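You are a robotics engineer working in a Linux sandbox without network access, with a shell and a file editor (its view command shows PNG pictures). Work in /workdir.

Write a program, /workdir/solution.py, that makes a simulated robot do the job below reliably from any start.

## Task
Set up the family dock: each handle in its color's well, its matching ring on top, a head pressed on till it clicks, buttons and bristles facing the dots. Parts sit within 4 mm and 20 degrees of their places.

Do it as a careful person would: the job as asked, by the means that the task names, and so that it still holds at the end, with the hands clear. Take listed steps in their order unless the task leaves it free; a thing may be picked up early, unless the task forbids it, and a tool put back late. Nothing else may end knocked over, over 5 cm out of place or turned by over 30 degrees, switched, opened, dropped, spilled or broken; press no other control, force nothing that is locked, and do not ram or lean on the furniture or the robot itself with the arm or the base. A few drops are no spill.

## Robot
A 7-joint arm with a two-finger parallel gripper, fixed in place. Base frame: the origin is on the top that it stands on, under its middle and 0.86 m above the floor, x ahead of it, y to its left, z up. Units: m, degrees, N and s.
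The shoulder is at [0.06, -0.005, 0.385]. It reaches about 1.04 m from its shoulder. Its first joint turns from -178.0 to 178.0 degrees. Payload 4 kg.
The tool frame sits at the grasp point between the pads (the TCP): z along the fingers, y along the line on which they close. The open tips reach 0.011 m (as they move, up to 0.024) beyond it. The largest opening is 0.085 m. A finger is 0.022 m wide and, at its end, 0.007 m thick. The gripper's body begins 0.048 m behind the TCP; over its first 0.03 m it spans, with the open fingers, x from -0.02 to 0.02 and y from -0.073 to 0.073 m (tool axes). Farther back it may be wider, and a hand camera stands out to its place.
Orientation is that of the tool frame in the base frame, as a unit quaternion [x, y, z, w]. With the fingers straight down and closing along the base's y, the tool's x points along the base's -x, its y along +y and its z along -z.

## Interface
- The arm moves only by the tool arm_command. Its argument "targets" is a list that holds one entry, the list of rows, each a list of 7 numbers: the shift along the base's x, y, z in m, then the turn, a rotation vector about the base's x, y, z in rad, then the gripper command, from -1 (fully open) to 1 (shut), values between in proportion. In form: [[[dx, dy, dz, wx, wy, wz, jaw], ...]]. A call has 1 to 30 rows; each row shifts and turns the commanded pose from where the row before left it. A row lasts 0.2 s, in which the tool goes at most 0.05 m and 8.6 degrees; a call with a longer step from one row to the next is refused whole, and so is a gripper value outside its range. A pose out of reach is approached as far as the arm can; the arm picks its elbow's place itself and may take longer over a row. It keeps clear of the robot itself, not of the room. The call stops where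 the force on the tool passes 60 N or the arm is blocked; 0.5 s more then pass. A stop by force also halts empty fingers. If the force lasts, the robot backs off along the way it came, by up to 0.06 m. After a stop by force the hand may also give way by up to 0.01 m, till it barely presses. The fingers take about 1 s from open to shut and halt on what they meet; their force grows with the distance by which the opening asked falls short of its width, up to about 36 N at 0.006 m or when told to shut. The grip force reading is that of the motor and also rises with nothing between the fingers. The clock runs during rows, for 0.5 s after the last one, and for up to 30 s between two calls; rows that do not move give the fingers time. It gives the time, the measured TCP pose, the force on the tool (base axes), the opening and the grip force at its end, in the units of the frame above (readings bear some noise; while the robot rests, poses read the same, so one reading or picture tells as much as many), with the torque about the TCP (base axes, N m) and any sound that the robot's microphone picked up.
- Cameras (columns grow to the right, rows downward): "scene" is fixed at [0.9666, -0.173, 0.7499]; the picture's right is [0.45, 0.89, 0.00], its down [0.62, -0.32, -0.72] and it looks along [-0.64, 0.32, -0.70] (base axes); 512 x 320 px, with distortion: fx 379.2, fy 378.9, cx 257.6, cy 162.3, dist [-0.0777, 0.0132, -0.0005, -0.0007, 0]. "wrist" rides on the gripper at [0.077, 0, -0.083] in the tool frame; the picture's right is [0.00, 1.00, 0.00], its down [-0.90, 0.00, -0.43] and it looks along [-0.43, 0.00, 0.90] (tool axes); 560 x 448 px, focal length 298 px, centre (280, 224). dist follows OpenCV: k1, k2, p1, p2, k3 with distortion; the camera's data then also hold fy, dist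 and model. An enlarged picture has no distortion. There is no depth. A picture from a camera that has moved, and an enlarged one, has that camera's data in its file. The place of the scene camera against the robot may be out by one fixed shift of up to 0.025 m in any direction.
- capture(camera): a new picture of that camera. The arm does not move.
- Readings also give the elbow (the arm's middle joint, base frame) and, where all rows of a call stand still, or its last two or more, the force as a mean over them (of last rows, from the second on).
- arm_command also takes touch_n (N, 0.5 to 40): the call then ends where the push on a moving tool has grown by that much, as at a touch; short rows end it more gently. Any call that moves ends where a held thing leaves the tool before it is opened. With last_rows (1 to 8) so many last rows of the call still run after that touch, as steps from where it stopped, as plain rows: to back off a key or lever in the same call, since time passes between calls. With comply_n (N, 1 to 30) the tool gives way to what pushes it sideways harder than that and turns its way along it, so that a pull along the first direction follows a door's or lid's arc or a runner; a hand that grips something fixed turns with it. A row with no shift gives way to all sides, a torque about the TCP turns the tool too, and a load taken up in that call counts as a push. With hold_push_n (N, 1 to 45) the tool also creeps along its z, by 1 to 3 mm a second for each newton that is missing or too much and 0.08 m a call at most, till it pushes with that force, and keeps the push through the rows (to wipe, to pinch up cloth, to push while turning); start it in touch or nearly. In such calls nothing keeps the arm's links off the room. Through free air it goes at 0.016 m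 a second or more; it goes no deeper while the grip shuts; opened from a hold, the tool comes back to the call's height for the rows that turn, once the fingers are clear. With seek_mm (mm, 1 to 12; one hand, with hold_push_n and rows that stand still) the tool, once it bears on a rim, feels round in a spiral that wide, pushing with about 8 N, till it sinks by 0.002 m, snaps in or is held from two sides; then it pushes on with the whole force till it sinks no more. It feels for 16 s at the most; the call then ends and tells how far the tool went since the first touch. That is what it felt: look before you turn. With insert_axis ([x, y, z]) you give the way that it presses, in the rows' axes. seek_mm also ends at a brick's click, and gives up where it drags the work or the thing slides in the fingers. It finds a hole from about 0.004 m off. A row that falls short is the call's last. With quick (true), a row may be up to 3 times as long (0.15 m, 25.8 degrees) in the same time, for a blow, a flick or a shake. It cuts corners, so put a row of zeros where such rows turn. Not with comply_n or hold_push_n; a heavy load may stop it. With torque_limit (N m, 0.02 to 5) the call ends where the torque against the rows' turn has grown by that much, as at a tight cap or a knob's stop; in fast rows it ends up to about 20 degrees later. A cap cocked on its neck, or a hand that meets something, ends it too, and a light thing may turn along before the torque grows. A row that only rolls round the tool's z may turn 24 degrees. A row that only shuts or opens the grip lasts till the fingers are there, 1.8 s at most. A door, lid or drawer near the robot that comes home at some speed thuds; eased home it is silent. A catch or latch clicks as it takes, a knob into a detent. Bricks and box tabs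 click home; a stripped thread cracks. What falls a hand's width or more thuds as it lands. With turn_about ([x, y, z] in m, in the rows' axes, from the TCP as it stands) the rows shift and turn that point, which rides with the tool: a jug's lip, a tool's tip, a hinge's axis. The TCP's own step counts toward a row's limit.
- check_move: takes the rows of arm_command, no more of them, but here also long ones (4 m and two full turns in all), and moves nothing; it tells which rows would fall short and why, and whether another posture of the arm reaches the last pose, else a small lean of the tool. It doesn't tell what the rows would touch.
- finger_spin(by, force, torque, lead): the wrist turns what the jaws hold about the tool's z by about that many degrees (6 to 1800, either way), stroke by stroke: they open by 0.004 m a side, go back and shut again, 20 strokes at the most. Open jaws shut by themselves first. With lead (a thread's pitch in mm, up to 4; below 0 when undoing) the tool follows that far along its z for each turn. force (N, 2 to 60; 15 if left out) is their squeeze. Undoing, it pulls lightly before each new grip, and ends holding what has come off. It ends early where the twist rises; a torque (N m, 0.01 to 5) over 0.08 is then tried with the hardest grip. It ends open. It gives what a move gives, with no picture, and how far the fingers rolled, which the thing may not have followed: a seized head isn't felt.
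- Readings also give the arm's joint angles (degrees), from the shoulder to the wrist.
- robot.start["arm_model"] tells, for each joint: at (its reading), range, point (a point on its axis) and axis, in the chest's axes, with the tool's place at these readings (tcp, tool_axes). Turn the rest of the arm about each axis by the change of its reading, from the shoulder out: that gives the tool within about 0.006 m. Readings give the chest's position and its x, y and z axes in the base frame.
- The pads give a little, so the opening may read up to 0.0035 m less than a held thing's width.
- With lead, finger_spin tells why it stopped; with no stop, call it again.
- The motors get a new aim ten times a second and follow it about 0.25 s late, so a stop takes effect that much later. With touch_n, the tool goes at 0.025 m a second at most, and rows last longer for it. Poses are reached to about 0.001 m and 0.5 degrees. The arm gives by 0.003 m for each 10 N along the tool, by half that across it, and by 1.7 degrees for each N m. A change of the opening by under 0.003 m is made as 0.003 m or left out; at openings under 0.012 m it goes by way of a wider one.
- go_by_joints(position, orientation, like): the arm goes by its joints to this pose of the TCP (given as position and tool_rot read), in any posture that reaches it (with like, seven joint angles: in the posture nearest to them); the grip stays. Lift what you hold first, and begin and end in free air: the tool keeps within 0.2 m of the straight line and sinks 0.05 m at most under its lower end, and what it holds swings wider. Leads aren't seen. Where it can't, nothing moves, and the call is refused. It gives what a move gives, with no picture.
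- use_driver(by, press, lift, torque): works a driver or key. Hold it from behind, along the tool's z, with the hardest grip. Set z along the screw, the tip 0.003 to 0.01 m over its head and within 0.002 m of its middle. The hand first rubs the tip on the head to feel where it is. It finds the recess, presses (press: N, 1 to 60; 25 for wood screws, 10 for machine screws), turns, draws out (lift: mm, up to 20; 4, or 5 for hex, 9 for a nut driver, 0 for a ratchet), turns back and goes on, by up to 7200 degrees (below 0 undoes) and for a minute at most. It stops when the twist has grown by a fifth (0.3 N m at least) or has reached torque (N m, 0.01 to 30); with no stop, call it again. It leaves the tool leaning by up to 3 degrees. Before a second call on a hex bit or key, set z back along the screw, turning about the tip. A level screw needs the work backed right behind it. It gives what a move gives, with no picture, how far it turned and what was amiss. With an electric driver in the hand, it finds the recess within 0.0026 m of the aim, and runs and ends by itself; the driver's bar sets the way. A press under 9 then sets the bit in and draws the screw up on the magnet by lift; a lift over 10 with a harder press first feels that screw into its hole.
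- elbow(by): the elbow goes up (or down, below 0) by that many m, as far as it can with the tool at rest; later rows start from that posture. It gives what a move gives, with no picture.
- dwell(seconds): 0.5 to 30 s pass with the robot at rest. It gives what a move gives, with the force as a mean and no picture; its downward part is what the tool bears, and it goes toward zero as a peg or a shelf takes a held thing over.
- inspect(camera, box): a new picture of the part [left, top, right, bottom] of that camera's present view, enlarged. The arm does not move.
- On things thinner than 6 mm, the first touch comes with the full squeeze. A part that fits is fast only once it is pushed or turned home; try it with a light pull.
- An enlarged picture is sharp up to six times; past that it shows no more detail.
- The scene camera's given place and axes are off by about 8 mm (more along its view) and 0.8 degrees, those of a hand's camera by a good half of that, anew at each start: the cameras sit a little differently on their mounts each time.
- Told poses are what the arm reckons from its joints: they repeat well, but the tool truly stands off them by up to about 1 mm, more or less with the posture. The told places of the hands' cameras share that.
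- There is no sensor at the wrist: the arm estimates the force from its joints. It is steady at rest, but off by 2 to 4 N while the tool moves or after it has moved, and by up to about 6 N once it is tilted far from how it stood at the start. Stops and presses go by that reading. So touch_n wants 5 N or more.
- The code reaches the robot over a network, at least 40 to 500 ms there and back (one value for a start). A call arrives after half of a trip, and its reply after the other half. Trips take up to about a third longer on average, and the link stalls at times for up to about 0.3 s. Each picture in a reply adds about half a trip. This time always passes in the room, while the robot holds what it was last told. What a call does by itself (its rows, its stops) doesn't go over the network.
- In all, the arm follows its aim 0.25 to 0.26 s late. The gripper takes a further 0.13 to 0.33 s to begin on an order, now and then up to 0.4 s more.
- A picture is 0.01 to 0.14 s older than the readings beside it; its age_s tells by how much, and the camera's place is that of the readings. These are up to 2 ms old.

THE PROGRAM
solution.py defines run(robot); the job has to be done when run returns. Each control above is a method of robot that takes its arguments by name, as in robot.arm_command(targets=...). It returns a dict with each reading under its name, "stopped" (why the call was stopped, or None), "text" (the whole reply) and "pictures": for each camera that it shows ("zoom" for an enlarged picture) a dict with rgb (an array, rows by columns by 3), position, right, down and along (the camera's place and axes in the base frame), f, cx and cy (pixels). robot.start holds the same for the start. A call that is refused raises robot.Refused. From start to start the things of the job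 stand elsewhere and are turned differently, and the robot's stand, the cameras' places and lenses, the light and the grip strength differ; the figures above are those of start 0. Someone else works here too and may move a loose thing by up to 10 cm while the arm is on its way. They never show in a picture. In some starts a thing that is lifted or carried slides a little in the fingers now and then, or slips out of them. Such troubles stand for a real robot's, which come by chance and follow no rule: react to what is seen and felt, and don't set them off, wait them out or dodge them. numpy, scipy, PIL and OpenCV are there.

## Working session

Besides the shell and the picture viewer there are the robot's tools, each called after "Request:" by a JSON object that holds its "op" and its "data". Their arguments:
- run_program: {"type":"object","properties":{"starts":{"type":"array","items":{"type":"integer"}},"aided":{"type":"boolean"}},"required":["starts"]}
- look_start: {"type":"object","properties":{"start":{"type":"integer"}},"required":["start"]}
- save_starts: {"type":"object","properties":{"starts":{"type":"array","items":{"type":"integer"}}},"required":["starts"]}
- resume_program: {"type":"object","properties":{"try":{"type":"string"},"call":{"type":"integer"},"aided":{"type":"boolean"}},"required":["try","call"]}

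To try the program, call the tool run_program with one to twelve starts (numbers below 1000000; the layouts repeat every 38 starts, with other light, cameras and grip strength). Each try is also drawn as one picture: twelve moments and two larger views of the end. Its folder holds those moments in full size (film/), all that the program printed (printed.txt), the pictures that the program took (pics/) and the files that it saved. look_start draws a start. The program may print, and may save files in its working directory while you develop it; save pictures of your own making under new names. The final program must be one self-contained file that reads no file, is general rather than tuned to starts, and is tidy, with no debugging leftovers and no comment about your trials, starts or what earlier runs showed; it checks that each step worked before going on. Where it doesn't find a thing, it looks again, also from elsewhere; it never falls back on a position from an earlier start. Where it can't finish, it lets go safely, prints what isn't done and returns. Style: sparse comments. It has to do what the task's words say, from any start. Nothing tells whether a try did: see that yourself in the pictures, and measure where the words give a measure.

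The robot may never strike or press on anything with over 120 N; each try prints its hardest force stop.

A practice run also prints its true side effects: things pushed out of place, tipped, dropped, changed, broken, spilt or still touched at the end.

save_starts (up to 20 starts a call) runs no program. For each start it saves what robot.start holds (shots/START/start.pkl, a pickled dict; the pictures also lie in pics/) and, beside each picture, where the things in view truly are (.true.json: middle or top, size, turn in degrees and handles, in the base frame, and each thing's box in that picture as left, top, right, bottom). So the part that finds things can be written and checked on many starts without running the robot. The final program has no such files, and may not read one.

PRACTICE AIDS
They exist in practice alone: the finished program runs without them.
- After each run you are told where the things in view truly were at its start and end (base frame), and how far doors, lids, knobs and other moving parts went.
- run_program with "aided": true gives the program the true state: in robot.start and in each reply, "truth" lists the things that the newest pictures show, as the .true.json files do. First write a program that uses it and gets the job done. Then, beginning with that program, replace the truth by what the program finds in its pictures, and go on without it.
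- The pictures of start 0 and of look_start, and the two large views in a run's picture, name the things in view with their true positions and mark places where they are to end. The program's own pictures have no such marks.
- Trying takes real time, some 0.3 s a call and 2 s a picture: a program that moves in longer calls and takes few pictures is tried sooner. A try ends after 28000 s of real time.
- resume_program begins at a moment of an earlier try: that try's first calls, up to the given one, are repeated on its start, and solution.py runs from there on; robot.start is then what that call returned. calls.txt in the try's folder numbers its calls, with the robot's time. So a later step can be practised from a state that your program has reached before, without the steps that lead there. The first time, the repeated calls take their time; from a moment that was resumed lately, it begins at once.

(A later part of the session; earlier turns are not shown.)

```bash
cd /workdir; cat src/d_plan.py
```

```text
# ---------------------------------------------------------------- planning grasps

CLEARANCES = {'handle': (16.0, 8.0), 'ring': (10.0, 5.0), 'head': (15.0, 8.0)}
MARGINS, CRAMP_COSTS = (2.3, 3.5, 5.0, 7.0, 10.0), (np.inf, 32.0, 16.0, 8.0, 3.0)
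STEEP = 36.0
MAP_LOW, MAP_SIZE = np.array([-600, -450]), np.array([1200, 750])

Grasp = collections.namedtuple('Grasp', 'cost tool opening width')
NO_GRASP = Grasp(np.inf, None, 0, 0)


def posts_of(part, board):
    """Upright posts that cover the part, as rows like those of FIXTURES."""
    pose = board.inv() @ part.pose
    if part.kind == 'ring':
        x, y, z = pose @ (4 * Z)
        return [(x, y, 0, 0, 11, z + (4 if part.tilt < 15 else 11), 2)]
    spots = ([(0, 0, h, 13.5) for h in range(10, 111, 10)] + [(0, 0, 125, 6), (0, 0, 140, 4)] if part.kind == 'handle'
             else [(0, 0, 8, 8), (0, 0, 22, 7), (0, 0, 36, 5), (0, -4.5, 56, 9), (0, -4.5, 68, 9)])
    return [(*(pose @ spot[:3])[:2], 0, 0, spot[3], (pose @ spot[:3])[2] + spot[3] * 0.8, 0) for spot in spots]


def raise_posts(maps, posts):
    """Enters the posts, grown by each of the margins, in the height maps."""
    for x, y, half_x, half_y, rounding, top, slack in posts:
        extent = np.array([half_x, half_y]) + rounding + MARGINS[-1]
        low, high = (np.clip([x, y] + s * extent - MAP_LOW + (s > 0), 0, MAP_SIZE).astype(int) for s in (-1, 1))
        dx = np.maximum(np.abs(np.arange(low[0], high[0]) + MAP_LOW[0] - x) - half_x, 0)
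        dy = np.maximum(np.abs(np.arange(low[1], high[1]) + MAP_LOW[1] - y) - half_y, 0)
        side = np.maximum(np.hypot(dx[:, None], dy) - rounding, 0)
        for heights, margin in zip(maps[:, low[0]:high[0], low[1]:high[1]], MARGINS):
            gap = max(margin - slack, 0.3)
            over = np.sqrt(np.maximum(gap ** 2 - side ** 2, 0)) if top > BOARD_TOP else min(gap, 1.2)
            np.maximum(heights, np.where(side < gap, top + over, 0), out=heights)
    return maps


@functools.cache
def fixture_maps():
    return raise_posts(np.zeros((len(MARGINS), *MAP_SIZE), np.float32), FIXTURES)


class Room:
    """Tells how near the hand comes to the fixtures and to the given parts."""

    def __init__(self, board, parts):
        self.to_board = board.inv()
        self.maps = raise_posts(fixture_maps().copy(), [post for part in parts for post in posts_of(part, board)])

    def cost(self, tool, opening, width):
        """Grows as the room gets tight or the arm strained; infinite where the hand can't be."""
        points = tool @ hand_points(opening, width)
        local = self.to_board @ points
        i, j = np.clip(np.rint(local[:, :2] - MAP_LOW).astype(int), 0, MAP_SIZE - 1).T
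        hits = (local[:, 2] < self.maps[:, i, j]).any(1)
        if hits[0] or any(((points > low) & (points < high)).all(1).any() for low, high in STAND):
            return np.inf
        return (CRAMP_COSTS[hits.argmax()] if hits.any() else 0.0) + strain(tool)


def holds_of(part, lean, crosswise):
    """Where the fingers may take the part: cost, height along it, depth past its axis, shift sideways, width.

    Crosswise, the pads close on a ring's flat sides, or towards a button or bristles.
    """
    if part.kind == 'ring':
        depths = (2.7, 1.7, 0.7, -0.3) if part.tilt < 15 else (0, -3, -5, -7) if crosswise else (7, 5, 3)
        shifts = (6, 9) if lean > STEEP else (0, 3, 6) if part.tilt < 15 else (0, 3, 6, 8.5)
        return [(1.5 * (depths[0] - d) + 0.7 * abs(s) + 25 * crosswise, 4, d, s, 8 if crosswise else 22)
                for d in depths for s in {side * shift for shift in shifts for side in (-1, 1)}]
    if part.fallen:
        heights, sinks = ((57, 72, 42, 87, 27), (10, 6)) if part.kind == 'handle' else ((30, 38, 20, 8), (5, 3.5))
        dip, slope = 11 * np.sin(np.radians(lean)), np.cos(np.radians(lean))
        return [(3 * i + 4 * j, height, (sink - dip) / slope, 0, round(2 * part.radius_at(height)))
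                for i, height in enumerate(heights) for j, sink in enumerate(sinks)]
    if part.kind == 'handle':
        return [(0, 113, 24, 0, 24), (35, 113, 12, 0, 24)][crosswise:]
    return [(0, 10, 2, shift, 15) for shift in (-5, 5)] if lean > STEEP else [(0, 10, 4, 0, 15)][crosswise:]


def grasps(part, board, like=None):
    """Ways to hold the part, the cheapest first; those turned much like the pose `like` come cheaper."""
    axis, face, upright, fallen = part.pose.axis, -part.pose.R[:, 1], part.tilt < 15, part.fallen
    first = unit(np.cross(Z, axis)) if not upright else board.R[:, 0] if part.kind == 'ring' else part.pose.R[:, 0]
    first = unit(first - axis * (first @ axis))
    closings = [turn(axis, a) @ first for a in range(0, 360, 15)]
    if part.kind == 'ring' and part.tilt > 70:
        closings += [axis, -axis]
    if part.kind == 'ring' and upright:
        closings += [unit(y + cant * Z) for y in closings for cant in (-0.09, 0.09)]
    pitches = (0, 15, 30, 35, 40, 45, 52) if fallen else (0, 7.5, 15, 22, 30, 47)
    found = []
    for y, pitch in itertools.product(closings, {s * pitch for pitch in pitches for s in (-1, 1)}):
        z = turn(y, pitch) @ unit(y * y[2] - Z)
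        lean, R = angle(z, -Z), np.c_[np.cross(y, z), y, z]
        if lean > 53 or abs(y[2]) > (0.3 if fallen else 0.6):
            continue
        if fallen:
            cost, crosswise = 0.1 * lean + 20 * abs(y[2]), False
        elif part.kind == 'ring':
            cost, crosswise = 0.3 * lean + 5 * (0.01 < abs(y @ axis) < 0.9), abs(y @ axis) > 0.9
        else:
            weight, limit = (2, 0.75) if part.kind == 'handle' else (5, 0.52)
            cost, crosswise = 0.3 * lean + weight * (1 - face @ R[:, 0]), abs(face @ y) > limit
        turned = Pose(part.pose.p, R)
        cost += 35 * (lean > STEEP and not fallen) + 6 * bool(like and degrees_apart(turned, like) > 20)
        cost += 6 * sum(degrees_apart(turned, failed) < 20 for failed in part.failed_grasps)
        for extra, height, depth, shift, width in holds_of(part, lean, bool(crosswise)):
            p = part.pose @ (height * Z) + z * (depth - tip_reach(width)) + R[:, 0] * shift
            found += [Grasp(cost + extra + 9 * i, Pose(p, R), width + clearance, width)
                      for i, clearance in enumerate(CLEARANCES[part.kind])]
    return sorted(found, key=lambda grasp: grasp.cost)


def top_up(part, hold):
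    """The part's pose in the hand; a ring's top is the face that is towards the hand."""
    return hold @ RING_FLIP if part.kind == 'ring' and hold.axis[2] > 0 else hold


def gripped(part, grasp, tool):
    """The part's pose in the hand once the pads have squared and centred it."""
    hold = tool.inv() @ part.pose
    if part.kind == 'ring':
        pivot = hold @ (4 * Z)
    else:
        pivot = hold.p + hold.axis * (hold.axis @ ((tip_reach(grasp.width) - 8) * Z - hold.p))
    along = hold.axis * (Y if abs(hold.axis[1]) > 0.7 else X + Z)
    hold = top_up(part, Pose(pivot * (X + Z), swing(hold.axis, along)) @ (hold + -pivot))
    if part.kind == 'head' and hold.axis[2] < -0.9:  # the fingers' links leave the bristles only so much play
        off = (azimuth(hold.R[:, 1]) + 90) % 180 - 90
        hold = hold @ Pose([0, 0, 0], turn(Z, off - np.clip(off, -23, 23)))
    return hold


def seatings(part, seat, hold):
    """Tool poses that put the held part in its seat, as (cost, tool pose)."""
    hold = top_up(part, hold)
    lean = angle(hold.axis, -Z)
    if lean > (31 if part.kind == 'head' else 25):
        return []
    turns = {'handle': [(0, 0), (8, -8), (8, 8)], 'ring': [(0, a) for a in range(0, 360, 15)],
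             'head': [(0, 0), (3, -7), (3, 7), (20, -11), (20, 11)]}[part.kind]
    tools = [(cost, seat @ Pose([0, 0, 0], turn(Z, a)) @ hold.inv()) for cost, a in turns]
    return [(0.3 * lean + cost + 1 - tool.R[:, 0] @ seat.R @ [0.7, -0.7, 0], tool) for cost, tool in tools]


def puttings(part, spots, board, hold):
    """Tool poses that stand the held part on one of the spots, or else lay it there with its top to the robot."""
    hold = top_up(part, hold)
    off, hinge = angle(hold.axis, -Z), unit(np.cross(hold.axis, -Z))
    if part.kind == 'ring':
        ways = [(0, min(off, 38), gap) for gap in (0.5, 3, 6, 9)]
    else:
        ways = [(0, off, gap) for gap in (0, 3) if off < 62] + [(25, off - 90, gap) for gap in (0.5, 5) if off > 45]
    found = []
    for (laid, lean, gap), yaw in itertools.product(ways, range(0, 360, 30)):
        tool = Pose([0, 0, 0], board.R @ downward(yaw) @ turn(hinge, lean))
        pose = tool @ hold
        under = np.r_[(pose @ (part.length / 2 * Z))[:2], part.lowest(pose) - gap]
        cost = laid + 0.1 * abs(lean) + gap + (1 - pose.R[:, 1] @ board.R[:, 1]) * part.faced
        for i, spot in enumerate(spots):
            if (board.inv() @ part.ends(pose + (spot - under)))[:, 1].max() < -115:
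                awkward = 8 * (1 + pose.axis @ unit(spot)) if laid else 0
                found.append((cost + awkward + 2 * i, tool + (spot - under)))
    return found


def best_of(options, room, grasp):
    """The cheapest of the (cost, tool pose) options with the room counted in."""
    best = (np.inf, None)
    for cost, tool in sorted(options, key=lambda option: option[0]):
        if cost >= best[0]:
            break
        cost += room.cost(tool, grasp.opening, grasp.width)
        if cost < best[0] and strain(tool + 45 * Z) < np.inf:
            best = (cost, tool)
    return best


def plan_grasp(part, board, here, there, endings, like=None):
    """The best grasp in the room `here` that allows one of endings(hold) in the room `there`."""
    best, known = NO_GRASP, {}
    for grasp in grasps(part, board, like):
        if grasp.cost >= best.cost:
            break
        cost = grasp.cost + here.cost(*grasp[1:])
        if cost >= best.cost or strain(grasp.tool + 30 * Z) == np.inf:
            continue
        hold = gripped(part, grasp, grasp.tool)
        key = tuple(np.round([*hold.p, *(50 * hold.axis), *(50 * hold.R[:, 1] * (part.kind != 'ring'))]))
        if key not in known:
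            known[key] = best_of(endings(hold), there, grasp)[0]
        if cost + known[key] < best.cost:
            best = grasp._replace(cost=cost + known[key])
    return best
```

```bash
cd /workdir; cat src/e_job.py
```

```text
# ---------------------------------------------------------------- the job

KINDS = list(PROFILES)
LEAST_QUALITY = {'handle': 0.5, 'ring': 0.6, 'head': 0.55}
# Heights over its seat at which a part may first touch, and under which it has gone in; the touch's force.
ENTRIES = {'handle': (22, 12, 10), 'ring': (26, 3.5, 8), 'head': (18, 16, 6)}
NUDGES = np.array([(0, 0), (1.6, 0), (-1.6, 0), (0, 1.4), (0, -1.4), (3.2, 0), (-3.2, 0), (1.6, 1.4), (-1.6, -1.4),
                   (1.6, -1.4), (-1.6, 1.4)]) @ [X, Y]
# Views of the dock as yaw, pitch and distance; places of the camera with yaw and pitch for finding parts.
DOCK_VIEWS = [(-90, 0, 280), (-25, 15, 330), (50, 0, 280), (130, 10, 330), (-90, -10, 340)]
LOOKOUTS = [((0, -50, 420), -90, 10), ((-170, -50, 420), -90, 10), ((190, -50, 420), -90, 10),
            ((-140, 150, 400), 90, 15), ((120, 150, 400), 90, 15), ((-140, -230, 400), -90, 15),
            ((140, -230, 400), -90, 15), ((-290, 60, 380), 150, 20), ((330, 20, 380), 0, 15),
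            ((0, 110, 360), 0, 20), ((-60, -130, 330), 0, 10), ((330, -180, 400), -60, 20)]
FRONT = (WELLS.mean(0) + 80 * Z, -90, -15, 330)
FLAWS = (None, 'is not all the way down', 'does not face its dot', 'does not show its face', 'is not in its seat')
TOO_HIGH, TURNED, UNFACED, MISSING = FLAWS[1:]
SPOTS = np.array([(x, y, 0.0) for y in (-160, -225) for x in (60, 0, 120, -60, 180, -120, 240)])


class Job:
    def __init__(self, robot):
        self.robot = robot
        self.arm = Arm(robot)
        self.eye = Eye(robot, self.arm)
        self.board = self.colours = None
        self.parts = [Part(kind, 'white' if kind == 'head' else colour) for kind in KINDS for colour in HUES]
        self.held = self.hold = self.grasp = self.girth = None
        self.tries, self.failures = collections.Counter(), collections.Counter()

    def placed(self, *without):
        return [part for part in self.parts if part.pose and part is not self.held and part not in without]

    def stack(self, well):
        return [part for part in self.parts if part.well == well]

    def room(self, *without):
        return Room(self.board, self.placed(*without))

    def seat(self, kind, well):
        return self.board @ Pose([*WELLS[well, :2], SEATS[kind]])

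    def free_spots(self, part):
        return [spot for spot in self.board @ SPOTS
                if all(other.distance_to(spot) > 50 + part.length / 3 for other in self.placed(part))][:3]

    # Moving and looking

    def go(self, goal):
        """Travels with the hand and what it holds above everything else."""
        top = max([170] + [part.ends(part.pose)[:, 2].max() for part in self.placed()])
        turns = [Pose([0, 0, 0], pose.R) for pose in (self.arm.aim, goal)]
        lows = [(tool @ hand_points(40, 0))[:, 2].min() for tool in turns]
        lows += [self.held.lowest(tool @ self.hold) - self.held.length / 6 for tool in turns if self.held]
        self.arm.travel(goal, top - min(lows) + 22)

    def look_from(self, point, yaw, pitch, distance=0):
        """Takes the camera to the point on the board, or to that distance from it; tells whether it could."""
        room = self.room()
        for swivel in (0, 20, -20, 45, -45):
            R = self.board.R @ downward(yaw + swivel, pitch)
            tool = within_reach(self.eye.vantage(self.board @ point, R, distance))
            if room.cost(tool, 60, 60) < 8:
                self.arm.opening = 60
                try:
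                    self.go(tool)
                    return True
                except (Trouble, self.robot.Refused) as trouble:
                    print(f'A view was left out: {trouble}')
        return False

    def dock_guesses(self):
        yield spot_dock(View(self.robot.start['pictures']['scene']), SHOULDER, 850)
        for around_base in (30, 70, -10, -50, -85):
            self.go(Pose(SHOULDER + turn(Z, around_base) @ [370, 0, 10], downward(around_base, 30)))
            view = self.eye.glance()
            yield spot_dock(view, view.cast(view.size / 2, DOCK_TOP), 400)

    def find_dock(self):
        """Finds the dock and its colours, and how the camera sits on the hand."""
        for guess in filter(None, self.dock_guesses()):
            self.board = guess
            if not self.look_from(*LOOKOUTS[0]):
                continue
            self.board = spot_dock(self.eye.glance(), guess @ WELLS.mean(0), 200)
            views = [self.dock_view() for way in DOCK_VIEWS if self.board and self.look_from(WELLS.mean(0), *way)]
            if len(views) > 2:
                slack = np.r_[30, 30, 0.1, 1e-3, 1e-3, 5, 6, 6, 6, 0.4, 0.4, 0.4]
                self.board, fix, share = fit_dock(views, self.board, slack, (18, 18, 2, 1.2, 0.8))
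                if share > 0.7:
                    self.eye.fix, self.colours = fix, well_colours(views, self.board)
                    return
        raise Trouble('the dock was not found')

    def dock_view(self):
        return self.eye.zoom(self.board @ np.r_[WELLS, DOTS], 22)

    def follow_dock(self, view):
        """Takes up any creep of the board that the view shows."""
        board = track_dock(view, self.board) or self.board
        for part in self.placed():
            if part.well is not None:
                part.pose = board @ self.board.inv() @ part.pose
        self.board = board

    def observe(self, part, guess):
        """Takes a close look at the guess and notes the part's pose; tells whether it is there."""
        view = self.eye.zoom(part.ends(guess), 22)
        pose, quality = identify(part, guess, view, self.board)
        found = quality > LEAST_QUALITY[part.kind]
        stayed = found and part.pose and np.abs(part.ends(pose) - part.ends(part.pose)).max() < 6
        if found and not stayed:
            found = (part.kind != 'head' or shows_tufts(pose, view)) and not self.is_another(part, pose, view)
        if not found:
            part.forget()
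            return False
        faced = part.kind != 'ring' and facing(part, pose, view)
        if not faced and stayed and part.faced:
            faced = Pose(pose.p, swing(part.pose.axis, pose.axis) @ part.pose.R)
        part.pose, part.faced = faced or pose, bool(faced)
        return True

    def is_another(self, part, pose, view):
        """Whether what looks like the part there may be another one that is known already."""
        others = [other for other in self.placed(part) if part.colour in ('white', other.colour)]
        centre = pose @ (part.length / 2 * Z)
        return (any(view.apart(centre, other.centre) < 12 for other in others if other.kind == part.kind)
                or overlap(part, pose, others, view) > 0.7)

    def guesses(self, part, view):
        """Where the part may be in the view, those on or near the board first."""
        ranked = []
        for score, pose in sightings(part, view, self.board):
            x, y, _ = self.board.inv() @ pose @ (part.length / 2 * Z)
            if -370 < y < 240 and abs(x) < 560:
                ranked.append((score - 0.002 * np.hypot(max(abs(x) - 290, 0), max(abs(y) - 125, 0)), pose))
        ranked = sorted((entry for entry in ranked if entry[0] > 0.2), key=lambda entry: -entry[0])
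        yield from (pose for pose in distinct(ranked, 12 + part.length / 3) if not self.is_another(part, pose, view))

    def search(self, wanted, near=None):
        """Looks from one place after another till the wanted parts are found."""
        nearby = [] if near is None else [(self.board.inv() @ near * (X + Y), yaw, 0, 330) for yaw in (-90, 90)]
        for i, lookout in enumerate(nearby + LOOKOUTS):
            if i == (0 if nearby else 3):
                self.search_seats(wanted)
            missing = [part for part in wanted if not part.pose]
            if missing and self.look_from(*lookout):
                view, pools = self.eye.glance(), {}
                for part in missing:
                    pool = pools.setdefault(str(part), self.guesses(part, view))
                    for guess in itertools.islice(pool, 3):
                        if self.observe(part, guess):
                            break

    def search_seats(self, wanted):
        """Looks whether a lost part has dropped into a seat that waits for one like it."""
        for well, colour in enumerate(self.colours):
            part = next((part for part in wanted if not part.pose and part.colour in ('white', colour)
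                         and KINDS.index(part.kind) == len(self.stack(well))), None)
            if part and self.look_from(*FRONT):
                seat = self.seat(part.kind, well)
                if upright_fit(part, seat, self.eye.zoom(part.ends(seat), 16))[1] > LEAST_QUALITY[part.kind]:
                    part.pose, part.well = seat, well
                    self.check(part)

    def views_round(self, part, yaws):
        """Close views of an upright part from the given sides."""
        for yaw in yaws:
            if self.look_from(self.board.inv() @ part.centre, yaw, -15, 270):
                yield self.eye.zoom(part.ends(part.pose), 16)

    def find_face(self, part):
        """Goes round an upright part till its button or bristles show."""
        for view in self.views_round(part, (-90, 0, 90, 180, -45, 45, 135, -135)):
            faced = facing(part, upright_fit(part, part.pose, view)[0], view)
            if faced:
                part.pose, part.faced = Pose(part.pose.p, faced.R), True
                return
        raise Trouble(f'the face of the {part} does not show')

    # Handling

    def plan(self, part, well, like=None, without=()):
        """The grasp for putting the part into the well, or, with no well, for setting it aside."""
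        here = self.room(part, *without)
        if well is None:
            there, endings = here, functools.partial(puttings, part, self.free_spots(part), self.board)
        elif part.tilt < 15:
            there = self.room(part, *self.stack(well))
            endings = functools.partial(seatings, part, self.seat(part.kind, well))
        else:
            return NO_GRASP
        return plan_grasp(part, self.board, here, there, endings, like)

    def approach(self, part, well):
        """Hovers over the part and looks again, till the grasp fits what is there."""
        grasp = self.plan(part, well)
        for _ in range(5):
            if not grasp.tool:
                break
            hover = next(grasp.tool + h * Z for h in (75, 60, 45, 30) if strain(grasp.tool + h * Z) < np.inf)
            part.failed_grasps.append(grasp.tool)
            self.arm.opening = grasp.opening
            self.go(hover)
            if not self.observe(part, part.pose):
                raise Trouble(f'the {part} is no longer where it was')
            part.failed_grasps.pop()
            if well is not None and part.kind != 'ring' and part.tilt < 15 and not part.faced:
                self.find_face(part)
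            grasp = self.plan(part, well, hover)
            if grasp.tool and is_over(self.arm.aim, grasp.tool, 15, 20):
                return grasp
        if part.well is None:
            part.forget()
        raise Trouble(f'the hand cannot get at the {part}')

    def pick(self, part, well=None):
        arm, grasp = self.arm, self.approach(part, well)
        part.failed_grasps.append(grasp.tool)
        arm.opening = grasp.opening
        arm.move(Pose([*grasp.tool.p[:2], arm.aim.p[2]], grasp.tool.R))
        deeper = 4 * part.fallen
        above = arm.lower(grasp.tool.p[2] - deeper) - deeper
        if above > (2.5 if part.tilt < 15 else 4):
            raise Trouble(f'something is in the way at the {part}')
        if part.fallen or above > 1.5:
            arm.move(Pose([*arm.aim.p[:2], arm.pose.p[2] + 1], arm.aim.R))
        arm.grip(0)
        self.held, self.hold, self.grasp = part, gripped(part, grasp, arm.pose), grasp._replace(tool=arm.aim)
        self.girth, part.well = grasp.width, None
        self.check_grip(5 if part.fallen else 3.5)
        self.girth = arm.width
        arm.rise(32)
        self.check_grip()
        part.failed_grasps.clear()

    def check_grip(self, tolerance=2.5):
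        if abs(self.arm.width - self.girth) > tolerance:
            raise Trouble(f'the {self.held} does not sit right in the fingers')

    def measure_hold(self):
        """Looks how the part sits in the fingers now."""
        self.hold = in_hand(self.held, self.hold, self.eye.zoom(self.held.ends(self.arm.pose @ self.hold), 12))

    def release(self):
        arm = self.arm
        self.held = None
        arm.grip(self.grasp.opening)
        arm.move(arm.aim + -15 * arm.aim.axis, step=15)
        arm.rise(65)

    def set_down(self):
        """Puts the held part on a free spot: upright or flat if the grasp allows it."""
        part, arm, room = self.held, self.arm, self.room()
        spots = self.free_spots(part)
        tool = best_of(puttings(part, spots, self.board, self.hold), room, self.grasp)[1]
        if not tool:
            raise Trouble(f'there is no room for the {part}')
        self.go(tool + 45 * Z)
        self.measure_hold()
        tool = min((option[1] for option in puttings(part, spots, self.board, self.hold)), default=tool,
                   key=lambda option: np.linalg.norm(option.p - tool.p) + 3 * degrees_apart(option, tool))
        arm.move(Pose([*tool.p[:2], arm.aim.p[2]], tool.R))
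        arm.lower(tool.p[2] - (0 if part.kind == 'ring' else 3), 8)
        pose = arm.pose @ self.hold
        self.release()
        part.pose = Pose([*pose.p[:2], self.board.p[2]], self.board.R) if part.kind == 'ring' else pose
        part.faced, part.flaw = False, None
        self.observe(part, part.pose)

    def set_aside(self, part):
        if not self.plan(part, None).tool:
            loose = [other for other in self.placed(part) if other.well is None or len(self.stack(other.well)) == 1]
            near = sorted(loose, key=lambda other: other.distance_to(part.centre))
            blocker = next((other for other in near[:3]
                            if self.plan(part, None, without=[other]).tool and self.plan(other, None).tool), None)
            if blocker:
                self.pick(blocker)
                self.set_down()
        self.pick(part)
        self.set_down()

    # Seating

    def sight_seat(self, kind, well):
        """The seat of the held part as the camera sees it from over the well."""
        tip = self.seat(kind, well).p + ENTRIES[kind][0] * Z
        view = self.eye.zoom(np.array([tip, tip - (22 if kind == 'handle' else 42) * Z]), 22)
        self.follow_dock(view)
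        seat = self.seat(kind, well)
        if kind == 'handle':
            return seat
        handle, foot = self.stack(well)[0], self.seat('handle', well)
        top = handle.section(124.9, 144, 'white')
        pose, quality = fit(top, aligned(top, foot, view, 4)[1], view, np.r_[3, 3, [1e-3] * 4])
        if quality > 0.7:
            return seat + (pose.p - foot.p)
        if upright_fit(handle.section(0, 118, handle.colour), foot, view)[1] < 0.25:
            handle.forget()
            raise Trouble(f'the {handle} is not in its well')
        return seat

    def insert(self, kind, tool):
        """Lowers the held part into place; where it stands on an edge, tries a little to the side."""
        arm, (entry, inside_below, touch) = self.arm, ENTRIES[kind]
        arm.move(Pose([*tool.p[:2], arm.aim.p[2]], tool.R))
        for nudge in NUDGES:
            goal = tool + nudge @ tool.R.T * (X + Y)
            arm.move(goal + (entry + 8) * Z)
            for _ in range(2):
                above = arm.lower(goal.p[2] - 14, touch) - 14
                if above < -12:
                    raise Trouble(f'the {self.held} meets nothing')
                if above < inside_below:
                    return
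            arm.move(goal + (entry + 8) * Z)
            self.check_grip()
        raise Trouble(f'the {self.held} does not go in')

    def press(self, floor, most):
        """Pushes down step by step till it clicks, the force is reached or the tool is at the floor."""
        arm = self.arm
        start, clicked = arm.force[2], False
        for _ in range(15):
            stop = arm.follow([arm.aim + -3 * Z])
            clicked = 'snap' in arm.heard
            if stop or clicked or arm.force[2] - start > most or arm.pose.p[2] < floor:
                break
        arm.move(Pose([*arm.aim.p[:2], arm.pose.p[2] + 1], arm.aim.R))
        return clicked

    def press_top(self, part):
        """Pushes a head home with the shut fingertips."""
        arm = self.arm
        top = np.r_[part.pose.p[:2], self.seat('head', part.well).p[2] + part.length]
        tool = Pose(top + tip_reach(0) * Z, downward(azimuth(arm.aim.R[:, 0])))
        self.go(tool + 25 * Z)
        arm.grip(0)
        arm.lower(tool.p[2] - 3, 8)
        self.press(tool.p[2] - 4, 48)
        arm.rise(25)
        arm.grip(40)
        self.check(part)

    def seating(self, well, like=None):
        """The tool's pose that seats the held part, turned much like the pose `like` if it can be."""
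        options = seatings(self.held, self.seat(self.held.kind, well), self.hold)
        options = [(cost + (degrees_apart(tool, like) / 4 if like else 0), tool) for cost, tool in options]
        tool = best_of(options, self.room(*self.stack(well)), self.grasp)[1]
        if not tool:
            raise Trouble(f'the {self.held} cannot be seated as it is held')
        return tool

    def install(self, part, well):
        kind = part.kind
        self.pick(part, well)
        self.go(self.seating(well) + (ENTRIES[kind][0] + 45) * Z)
        self.check_grip()
        self.measure_hold()
        R, seat = self.seating(well, self.arm.aim).R, self.sight_seat(kind, well)
        tool = Pose(seat.p - R @ self.hold.p, R)
        self.insert(kind, tool)
        clicked = kind != 'head' or self.press(tool.p[2] - 3, 40)
        self.release()
        part.pose, part.well = seat, well
        self.check(part)
        if kind == 'head' and part.pose and (part.flaw == TOO_HIGH or not (clicked or part.flaw)):
            self.press_top(part)
        if part.well is None or part.flaw:
            raise Trouble(f'the {part} {part.flaw or MISSING}')

    def sits_high(self, part, pose):
        return pose.p[2] > self.seat(part.kind, part.well).p[2] + 4

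    def judge(self, part, view):
        """What the view shows to be wrong with a seated part, or None, and the part's pose."""
        seat, covered = self.seat(part.kind, part.well), part is not self.stack(part.well)[-1]
        shown = part.section(0, 110 if covered else 118, part.colour) if part.kind == 'handle' else part
        pose, quality = upright_fit(shown, seat, view)
        if quality < (0.25 if covered else LEAST_QUALITY[part.kind] - 0.03):
            return MISSING, seat
        faced = pose if part.kind == 'ring' else facing(part, pose, view)
        if not faced or angle(faced.R[:, 1], seat.R[:, 1]) > (18 if covered or part.kind == 'head' else 13):
            return TURNED if faced else UNFACED, faced or pose
        if self.sits_high(part, pose) and not covered:
            return TOO_HIGH, faced
        return None, Pose(seat.p, faced.R)

    def check(self, part):
        """Notes what is wrong with a seated part; a flaw counts only if no view shows the part right."""
        verdicts = []
        views = itertools.chain([self.eye.zoom(part.ends(part.pose), 16)], self.views_round(part, (-90, -50, -130)))
        for view in views:
            verdicts.append(self.judge(part, view))
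            if not verdicts[-1][0]:
                break
        part.flaw, part.pose = min(reversed(verdicts), key=lambda verdict: FLAWS.index(verdict[0]))
        part.faced = part.kind != 'ring' and part.flaw in (None, TOO_HIGH, TURNED)
        if part.flaw == MISSING:
            part.forget()

    # The order of things

    def clear_the_way(self):
        """Sets aside the rings that the handles would block once they are docked."""
        docked = [Part('handle', colour, self.seat('handle', well)) for well, colour in enumerate(self.colours)]
        for ring in (part for part in self.placed() if part.kind == 'ring' and part.pose):
            room = Room(self.board, docked + [part for part in self.placed(ring) if part.kind != 'handle'])
            endings = functools.partial(puttings, ring, self.free_spots(ring), self.board)
            later = plan_grasp(ring, self.board, room, room, endings).cost
            for _ in range(3):
                if later < 15 or not ring.pose or self.plan(ring, None).cost >= later - 8:
                    break
                if self.attempt(self.set_aside, ring):
                    break

    def next_task(self):
        """The kind of part and the well to see to next, or None."""
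        tasks = []
        for well in range(len(WELLS)):
            stack = self.stack(well)
            kinds = [part.kind for part in stack]
            top = stack[-1] if stack else None
            redo = bool(top and top.flaw and (top.kind != 'head' or self.sits_high(top, top.pose)))
            if kinds == KINDS[:len(kinds)] and len(kinds) - redo < len(KINDS):
                tasks.append((KINDS[len(kinds) - redo], well))
        tasks = [task for task in tasks if self.tries[task] < 14]
        return min(tasks, default=None, key=lambda task: (KINDS.index(task[0]), self.failures[task],
                                                          -task[1] if task[0] == 'head' else task[1]))

    def advance(self, kind, well):
        """Does the next thing that gets a part of that kind into the well."""
        seated = [part for part in self.stack(well) if part.kind == kind]
        fitting = seated or [part for part in self.parts if part.kind == kind and part.well is None
                             and part.colour in ('white', self.colours[well])]
        found = [part for part in fitting if part.pose]
        if not found:
            self.search(fitting)
            if not any(part.pose for part in fitting):
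                self.tries[kind, well] += 6
                raise Trouble(f'the {fitting[0]} was not found')
            return
        if kind == 'head' and found[0].flaw == TOO_HIGH:
            self.press_top(found[0])
            return
        # Those at the back and next to the dock go first, while there is the most room.
        found.sort(key=lambda part: self.board.inv() @ part.centre @ (X - 2 * Y))
        cost, part = min(((self.plan(part, well).cost, part) for part in found), key=lambda pair: max(pair[0], 25))
        stray = next((other for other in self.placed(part) if other.well is None
                      and other.distance_to(self.seat(kind, well).p) < other.radius + BORE_RADIUS), None)
        if stray and kind == 'handle':
            self.set_aside(stray)
        elif cost < 25 or cost < self.plan(part, None).cost + 10:
            self.install(part, well)
        else:
            self.set_aside(part)

    def let_go(self):
        """Empties the hand without dropping anything, and draws it back."""
        arm, part = self.arm, self.held
        if not part:
            arm.rise(np.clip(300 - arm.aim.p[2], 0, 60))
            return
        carried = not is_over(arm.pose, self.grasp.tool, 5, 5)
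        arm.grip(0)
        if arm.width < 2.5:
            self.release()
            for other in self.parts:
                if other is part or (carried and other.well is None):
                    other.forget()
        elif not carried:
            arm.lower(self.grasp.tool.p[2], 8)
            self.release()
        else:
            self.measure_hold()
            self.set_down()

    def attempt(self, action, *arguments):
        """Runs the action and tells whether it worked; if not, frees the hand and looks for what went astray."""
        known = self.placed()
        try:
            action(*arguments)
            return True
        except (Trouble, self.robot.Refused) as trouble:
            print(f'Trouble: {trouble}')
        place = self.arm.pose.p
        for _ in range(4):
            try:
                self.let_go()
                break
            except (Trouble, self.robot.Refused) as trouble:
                print(f'Trouble in letting go: {trouble}')
        else:
            if self.held:
                self.held.forget()
                self.arm.lower(self.board.p[2], 8)
                self.release()
        self.search(known, place)
        return False

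    def review(self):
        """Looks the whole dock over from the front."""
        if not self.look_from(*FRONT):
            return
        self.follow_dock(self.dock_view())
        for part in self.placed():
            shows = part.well is not None and (part.kind != 'ring' or part is self.stack(part.well)[-1])
            if shows and self.look_from(*FRONT):
                self.check(part)

    def work(self):
        self.find_dock()
        self.search(self.parts)
        self.clear_the_way()
        for _ in range(3):
            while task := self.next_task():
                self.tries[task] += 1
                self.failures[task] += not self.attempt(self.advance, *task)
            self.attempt(self.review)
            if not self.next_task():
                break

    def report(self):
        open_points = [f'the {part} {part.flaw or MISSING}' for part in self.parts if part.well is None or part.flaw]
        print('Not done: ' + '; '.join(open_points) if open_points else 'The dock is set up.')


def run(robot):
    job = Job(robot)
    try:
        job.work()
    except (Trouble, robot.Refused) as trouble:
        print(f'Stopped: {trouble}')
    job.report()
```

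```bash
cd /workdir; cat src/spy.py src/dev.py src/faults.py; cat tmp/ds.py; cat tmp/t28.py; cat tmp/t25.py; cat tmp/tplan.py; ls; ls tmp
```

```text
import pickle, time
np.set_printoptions(suppress=True, precision=1, linewidth=200)
LOG = []
TAG = ['']
class Spy:
    def __init__(s, robot):
        s.r = robot; s.start = robot.start; s.Refused = robot.Refused; s.n = 0; s.truth = {}; s.last = robot.start; s.fresh=[]
        s.note('start', {}, robot.start)
    def note(s, name, kw, rep):
        d = {k: v for k, v in rep.items() if k not in ('pictures', 'text')}
        d['pics'] = {c: {k: v for k, v in p.items() if k != 'rgb'} for c, p in rep.get('pictures', {}).items()}
        LOG.append((s.n, name, TAG[0], kw, d))
        if 'position' in rep: s.last = rep
        if rep.get('pictures') and 'truth' in rep: s.fresh = rep['truth']
        if rep.get('stopped') or rep.get('heard'): say('   #', s.n, name, rep.get('stopped'), rep.get('heard', ''), rep.get('wrist_force'))
    def __getattr__(s, name):
        def call(**kw):
            s.n += 1
            rep = getattr(s.r, name)(**kw)
            s.note(name, kw, rep)
            return rep
        return call
TEXT = []
def say(*a):
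    TEXT.append(' '.join(str(x) for x in a))
def dump():
    pickle.dump(LOG, open('log.pkl', 'wb')); open('log.txt', 'w').write('\n'.join(TEXT) + '\n')


# ---- development logging only
import time as _t, traceback as _tb
def _fmt(x):
    if isinstance(x, Pose): return f"P{(JOB[0].board.inv() @ x).p if JOB[0].board else x.p}"
    if isinstance(x, float): return f'{x:.2f}'
    if isinstance(x, tuple): return '(' + ' '.join(map(_fmt, x)) + ')'
    if isinstance(x, list): return f'[{len(x)}]'
    return str(x)
JOB = [None]; DEPTH = [0]
def _truth(part, near):
    name = {'handle': part.colour + ' brush', 'ring': part.colour + ' marker', 'head': 'brush head'}[part.kind]
    ts = [t for t in JOB[0].robot.fresh if name in t['name']]
    return min(ts, key=lambda t: np.linalg.norm(np.array(t['centre']) * 1e3 - near), default=None)
def _cmp(part, pose):
    if pose is None: return 'none'
    B = JOB[0].board; c = pose @ (part.length / 2 * Z); t = _truth(part, c)
    s = f"c{B.inv() @ c} t{angle(pose.axis, Z):.0f} y{wrap(azimuth(pose.R[:, 0]) - azimuth(B.R[:, 0])):.0f}"
    if t: s += f" | true d{(np.array(t['centre']) * 1e3 - c) @ B.R} t{t['tilt']} y{wrap(t['yaw'] - azimuth(B.R[:, 0])):.0f}"
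    return s
def _log(*a): say(JOB[0].robot.n, ' ' * DEPTH[0], *a)
def _wrapm(cls, name, after=None, quiet=False):
    f = getattr(cls, name)
    def g(self, *a, **k):
        if not quiet: _log(name, *map(_fmt, a)); TAG[0] = ' '.join([name, *[str(x) for x in a if isinstance(x, (Part, str))]])
        DEPTH[0] += 1
        try: r = f(self, *a, **k)
        except Exception as e:
            if not getattr(e, 'seen', 0): _log('!!', type(e).__name__, str(e)[:200]); e.seen = 1
            raise
        finally: DEPTH[0] -= 1
        if after: _log(' ', name, '->', after(self, r, *a))
        return r
    setattr(cls, name, g)
def _wrapf(name, after):
    f = globals()[name]
    def g(*a, **k):
        r = f(*a, **k); _log(name, after(r, *a)); return r
    globals()[name] = g
_wrapf('identify', lambda r, part, guess, *a: f'{part} q{r[1]:.2f} {_cmp(part, r[0])}')
_wrapf('in_hand', lambda r, part, hold, view: f'{part} q{LASTQ[0]:.2f} d{r.p - hold.p} a{angle(r.axis, hold.axis):.1f}/{degrees_apart(r, hold):.0f} {_cmp(part, view.tool @ r)}')
_wrapf('track_dock', lambda r, view, board: r and (board.inv() @ r @ WELLS.mean(0) - WELLS.mean(0))[:2])
_wrapf('shows_tufts', lambda r, *a: r)
LASTQ = [0]
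_wrapf('upright_fit', lambda r, part, guess, view: f'{part} q{r[1]:.2f} d{r[0].p - guess.p} {_cmp(part, r[0])}')
_wrapf('facing', lambda r, part, pose, view: r and round(wrap(azimuth(r.R[:, 0]) - azimuth(JOB[0].board.R[:, 0]))))
_fit = fit
def fit(part, *a, **k):
    r = _fit(part, *a, **k); LASTQ[0] = r[1]
    if part.shown[0] > 100: _log('top', f'q{r[1]:.2f}', _cmp(JOB[0].stack(int(np.argmin(np.linalg.norm(JOB[0].board @ WELLS - r[0].p, axis=1))))[0], r[0]))
    return r
for _n in ('search', 'find_face', 'set_down', 'set_aside', 'install', 'press_top', 'check', 'let_go', 'review', 'clear_the_way', 'approach', 'measure_hold', 'sight_seat'):
    _wrapm(Job, _n, quiet=_n in ('approach',), after=(lambda s, r, part, well: f"cost {r.cost:.0f} yaw {azimuth((s.board.inv() @ r.tool).R[:, 0]):.0f} lean {angle(r.tool.axis, -Z):.0f} open {r.opening} at {r.tool.inv() @ part.centre} q{s.arm.joints.round()}") if _n == 'approach' else None)
_wrapm(Job, 'judge', lambda s, r, *a: r[0], quiet=True)
_wrapm(Job, 'find_dock', lambda s, r: f'{s.board.p} {azimuth(s.board.R[:, 0]):.1f} fix {s.eye.fix.p} {rotvec(s.eye.fix.R)} {s.colours}')
_wrapm(Job, 'press', lambda s, r, floor, most: f'{r} z{s.arm.pose.p[2] - floor - 3:.1f} ' + ' '.join(f"{d['position'][2] * 1e3 - floor - 3:.1f}:{d['wrist_force'][2]:.0f}" for n, name, tag, kw, d in LOG if tag == 'press' and n > PRESS[0] and 'position' in d) + (PRESS.__setitem__(0, s.robot.n) or ''))
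PRESS = [0]
_wrapm(Arm, 'lower', lambda s, r, *a: f'{r:.1f} side {(s.pose.p - s.aim.p)[:2]} F{s.force} w{s.width:.1f}', quiet=True)
_wrapm(Arm, 'grip', lambda s, r, o: f'{o} w{s.width:.1f}', quiet=True)
_wrapm(Arm, 'unwind')
_say = say
def say(*a):
    if a and a[0] == '   #':
        if a[3] and 'changed by as much' in a[3] and not a[4]: return
        a = (a[1], '   #', str(a[3])[:90], *a[4:])
    _say(*a)
_Job = Job
class Job(_Job):
    def __init__(s, robot): JOB[0] = s; _Job.__init__(s, robot)
_run = run
def run(robot):
    t0 = _t.process_time()
    try: _run(Spy(robot))
    except Exception: say(_tb.format_exc()); raise
    finally: say('cpu', round(_t.process_time() - t0)); dump()


# ---- development only: lets parts fall on purpose to exercise the recoveries
import random as _rnd
_F = dict(rng=None, armed=False, todo=None)
_go0, _rows0 = _Job.go, Arm._rows
def _go(self, goal):
    if _F['rng'] is None:
        _F['rng'] = _rnd.Random(int(abs(self.robot.start['pictures']['wrist']['rgb'].astype(int).sum())))
        _F['todo'] = {k: _F['rng'].randrange(4) for k in KINDS}
    if self.held and TAG[0].startswith('install'):
        _F['todo'][self.held.kind] -= 1
        _F['armed'] = _F['todo'][self.held.kind] == -1
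        if _F['armed']: _log('FAULT', self.held)
    try: _go0(self, goal)
    finally: _F['armed'] = False
_follow0 = Arm.follow
def _follow(self, path, **o):
    if _F['armed']:
        _F['armed'] = False
        k = _F['rng'].randrange(len(path) // 4, len(path) - 1)
        _follow0(self, path[:k], **o)
        self.opening = self.width + 8
        _follow0(self, path[k:k + 1] * 2)
        self.opening = 0
        return 'the held thing left the tool (on purpose)'
    return _follow0(self, path, **o)
_Job.go, Arm.follow = _go, _follow
# dataset of zoom views of real-program runs, with fix + truth
from vis import *
import re
def views_of(run):
    txt=open(run+'/log.txt').read()
    m=re.search(r'find_dock -> \[(.*?)\] (\S+) fix \[(.*?)\] \[(.*?)\]',txt)
    f=lambda s: np.array(s.split(),float)
    board=Pose(f(m[1]),turn(Z,float(m[2]))); fix=Pose(f(m[3]),turn(f(m[4]),1))
    D=load(run); e0=[e for e in D if e['cam']=='wrist'][0]
    mount=tool_of(e0['last']).inv()@View(dict(e0['pic'],rgb=rgb(e0))).told
    return board,[(e,(lambda e=e: mkview(e,fix,mount))) for e in D if e['cam']!='scene' and e['n']>0]
def part_of(t):
    n=t['name']
    if 'handle' in n: return Part('handle',n.split()[0])
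    if 'marker' in n: return Part('ring',n.split()[0])
    if 'brush head' in n: return Part('head','white')
from ds import *
for r,n,col in (('018_start32',184,'purple'),('018_start20',194,'purple'),('018_start30',31,'purple'),('018_start30',204,'purple')):
    B,V=views_of('/workdir/runs/'+r); e,mk=[x for x in V if x[0]['n']==n][0]; v=mk()
    t=[t for t in e['truth'] if col+' marker' in t['name']][0]; c=np.array(t['centre'])*1e3; p=part_of(t)
    pose,q=settle(p,Pose(c-4*Z,B.R),v,B)
    pts,ac,rim,sh=outline(p,pose,v); fine=max(.5,1.5*v.grain(c)); sp=pts[rim]-2*fine*ac[rim]
    print(r,n,'q',q,pose@(4*Z)-c,'tint',tinted(p,pose,v,sp),{k:round(float(v.read(k,sp).mean()),2) for k in HUES})
    top=c+[0,0,4]+8.5*around(np.arange(6.)); rg=v.read('tones',top); print(rg.round(2).tolist(),cv2.cvtColor(rg[None],cv2.COLOR_RGB2HSV)[0,:,0].round())
    al=aligned(p,Pose(c-4*Z,B.R),v,6); print(al[0],al[1].p+4*Z-c)
from ds import *
import sys
np.set_printoptions(suppress=True,precision=1)
rng=np.random.default_rng(0)
for r in sys.argv[1:]:
    B,V=views_of('/workdir/runs/'+r); res=[]
    for e,mk in V:
        if e['cam']!='zoom' or not e['tag'].startswith(('search','install','set_aside','measure')): continue
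        v=mk(); T=[t for t in e['truth'] if 'marker' in t['name']]
        if not T: continue
        t=min(T,key=lambda t:np.linalg.norm(v.project(np.array(t['centre'])*1e3)-v.size/2)); c=np.array(t['centre'])*1e3
        if np.linalg.norm(v.project(c)-v.size/2)>60 or c[2]>30: continue
        p=part_of(t); g=Pose(c-p.length/2*Z+np.r_[rng.uniform(-2,2,2),0],B.R)
        pose,q=identify(p,g,v,B)
        d=np.linalg.norm(pose@(p.length/2*Z)-c) if pose else 99
        wrong=max(fit(Part('ring',k),pose,v,np.full(6,.01))[1] for k in HUES if k!=p.colour) if pose else 0
        res.append(f"{min(q,.99):.2f}"[1:]+(f'({e["n"]}:d{d:.0f})' if d>3 or q<.7 else '')+(f'[w{wrong:.2f} {e["n"]}]' if wrong>.3 else ''))
    print(r,*res)
exec(open('/workdir/tmp/vis.py').read())
from functools import partial
np.set_printoptions(suppress=True,precision=1)
def layout(s):
    L={}
    for c in ('scene','wrist'):
        for t in json.load(open(f'/workdir/shots/{s}/pics/000_{c}.true.json'))['things']:
            if 'yaw' in t and t['name'] not in L: L[t['name']]=t
    B=true_board(list(L.values()))
    parts=[Part('handle',c,B@Pose([*xy,12])) for c,xy in zip(HUES,[(-170,-45),(-170,50),(-235,50),(-235,-45)])]
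    parts+=[Part('head','white',B@Pose([*xy,12])) for xy in [(170,-65.5),(235,-65.5),(170,78.5),(235,78.5)]]
    for c in HUES:
        t=L.get(c+' marker ring')
        if not t: continue
        b=B.inv()@(np.array(t['centre'])*1e3); a=Z
        o=np.sign(b[1])*Y if abs(b[1])>100 else np.sign(b[0])*X
        if t['tilt'] not in (0,180): a=o*np.sin(np.radians(t['tilt']))+Z*abs(np.cos(np.radians(t['tilt'])))
        parts.append(Part('ring',c,B@Pose(b-4*a,swing(Z,a))))
    return B,parts
def desc(B,part,g):
    if g is None or g.tool is None: return 'NONE'
    t=B.inv()@g[1]; h=g[1].inv()@part.centre
    return f"c{g[0]:.0f} yaw{azimuth(t.R[:,0]):.0f} lean{angle(t.axis,-Z):.0f} x{h[0]:.0f} w{g[3]:.0f}"
if __name__=='__main__':
  for s in map(int,sys.argv[1:]):
    B,parts=layout(s); t0=time.time()
    seat=lambda p,i: B@Pose([*WELLS[i][:2],SEATS[p.kind]])
    idx={c:i for i,c in enumerate(HUES)}
    oth=lambda p:[q for q in parts if q is not p]
    spots=B@np.array([[60,-160,0.],[0,-160,0]])
    early={p:plan_grasp(p,B,Room(B,oth(p)),Room(B,oth(p)),partial(puttings,p,spots,B)) for p in parts[8:]}
    out=[]
    for p in parts[:4]:
        r=Room(B,oth(p)); g=plan_grasp(p,B,r,r,partial(seatings,p,seat(p,idx[p.colour]))); 
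        if g.cost>8: out.append(p.colour+' '+desc(B,p,g))
        p.pose=seat(p,idx[p.colour])
    if out: print(s,'handles',out)
    for p in parts[8:]:
        r=Room(B,oth(p)); r2=Room(B,[q for q in oth(p) if q is not parts[idx[p.colour]]]); g=plan_grasp(p,B,r,r2,partial(seatings,p,seat(p,idx[p.colour]))) if p.tilt<15 else None
        if g and g[0]<12: continue
        g2=plan_grasp(p,B,r,r,partial(puttings,p,spots,B))
        print(s,p,B.inv()@p.centre,round(p.tilt),'| direct',desc(B,p,g),'| late',desc(B,p,g2),'| early',desc(B,p,early[p]))
    parts=parts[:8]; out=[]
    left=parts[4:]
    for i in (3,2,1,0):
        gs=[(plan_grasp(p,B,Room(B,oth(p)),Room(B,[q for q in oth(p) if q is not parts[i]]),partial(seatings,p,seat(p,i))),p) for p in left]
        g,p=min(gs,key=lambda t:t[0][0]); left.remove(p)
        if g.cost>0: out.append(desc(B,p,g))
        p.pose=seat(p,i)
    if out or time.time()-t0>15: print(s,'heads',out,round(time.time()-t0,1))
build.sh
ex1.py
ex2.py
lib0.py
mont.py
pics
runs
shots
solution.py
src
start0
tmp
a.png
after.sh
b.png
ba.py
c_eye_v1.py
data.py
ds.py
f1.pkl
f1.py
f2.py
f3.py
f4.py
f5.py
f6.py
f7.py
g1.py
g2.py
h.png
hand.py
hues.pkl
lay.py
lg.py
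ll.sh
m1.png
m2.png
m_handle.png
m_head.png
m_ring.png
ma.png
mb.png
o1.txt
o2.txt
o9.txt
pics.py
rect.py
sm.py
src_015
src_017
sub.py
t10.py
t11.py
t12.py
t13.py
t14.py
t15.py
t16.py
t17.py
t2.py
t20.py
t21.py
t22.py
t23.py
t24.py
t25.py
t26.py
t27.py
t28.py
t29.py
t3.py
t4.py
t5.py
t6.py
t7.py
t8.py
t9.py
tp2.py
tp3.py
tp4.py
tp5.py
tp6.py
tp7.py
tplan.py
vis.py
yaws.py
```

```bash
cd /workdir; cat tmp/sm.py tmp/ll.sh tmp/after.sh tmp/pics.py tmp/sub.py; ls tries 2>/dev/null | tail -15
```

```text
# short summary of a run's log: troubles, low qualities, big errors
import sys,re,glob
for run in sorted(sum((glob.glob('/workdir/runs/'+a+('' if 'start' in a else '*')) for a in sys.argv[1:]),[])):
    try: L=open(run+'/log.txt').read().splitlines()
    except Exception as e: print(run,e); continue
    print('==',run.split('/')[-1],L[-2].split()[0],'calls',L[-1])
    for l in L:
        s=False
        m=re.search(r'(identify|in_hand|upright_fit|top)( \w+ (\w+))? q([\d.]+)',l)
        if m:
            q=float(m[4]); s=q<{'identify':.62 if m[3]=='handle' else .8,'in_hand':.55,'upright_fit':.5,'top':.85}[m[1]]
            d=re.search(r'true d\[(.*?)\]',l)
            if d and max(abs(float(x)) for x in d[1].split())>3: s=True
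        if re.search(r'!!|unwind|set_aside|press_top|judge -> [a-z]|Error|File ',l): s=True
        if '#' in l and 'snap' not in l: s=True
        m=re.search(r'lower -> (\S+)',l)
        if m and (float(m[1])>29 or 15.5<float(m[1])<21): s=True
        if s: print(re.sub(r'\s+',' ',l)[:170])
#!/bin/sh
# ll.sh run/start a b
awk -v a=$2 -v b=$3 '$1+0>=a && $1+0<=b' /workdir/runs/$(echo $1 | sed 's,/,_start,')/log.txt | grep -v -E "^[0-9]+ +(let_go|search \[|measure_hold|sight_seat|check )" | sed 's/  */ /g; s/\[ /[/g' | cut -c1-${4:-150}
#!/bin/sh
# after.sh run/start from count [regex]
awk -v a=$2 '$1+0>=a' /workdir/runs/$(echo $1 | sed 's,/,_start,')/log.txt | grep -E "${4:-identify|FAULT|!!|approach|in_hand|grip -> 0|set_|install|judge -> [a-z]|#}" | sed 's/  */ /g; s/\[ /[/g; s/ q\[.*//; s/identify/id/; s/| true//' | head -$3 | cut -c1-120
# pics.py cols scale run:n,n run:n ...
import sys
from data import *
ims=[];labs=[]
for a in sys.argv[3:]:
    r,ns=a.split(':'); D=load('/workdir/runs/'+r.replace('/','_start'))
    for n in ns.split(','):
        for e in D:
            if str(e['n'])==n and e['cam']!='scene': ims.append(rgb(e)); labs.append(f"{r} {n} {e['tag']}")
sheet(ims,labs,cols=int(sys.argv[1]),scale=float(sys.argv[2]))
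def sub(f, a, b, n=1):
    s = open(f).read()
    assert s.count(a) >= 1, (f, a)
    assert n != 1 or s.count(a) == 1, (f, a, s.count(a))
    open(f, 'w').write(s.replace(a, b))
def between(f, a, b, new):
    s = open(f).read(); i = s.index(a); j = s.index(b, i)
    open(f, 'w').write(s[:i] + new + s[j:])
A, B, C, D, E = (f'/workdir/src/{n}.py' for n in ('a_base', 'b_arm', 'c_eye', 'd_plan', 'e_job'))
```

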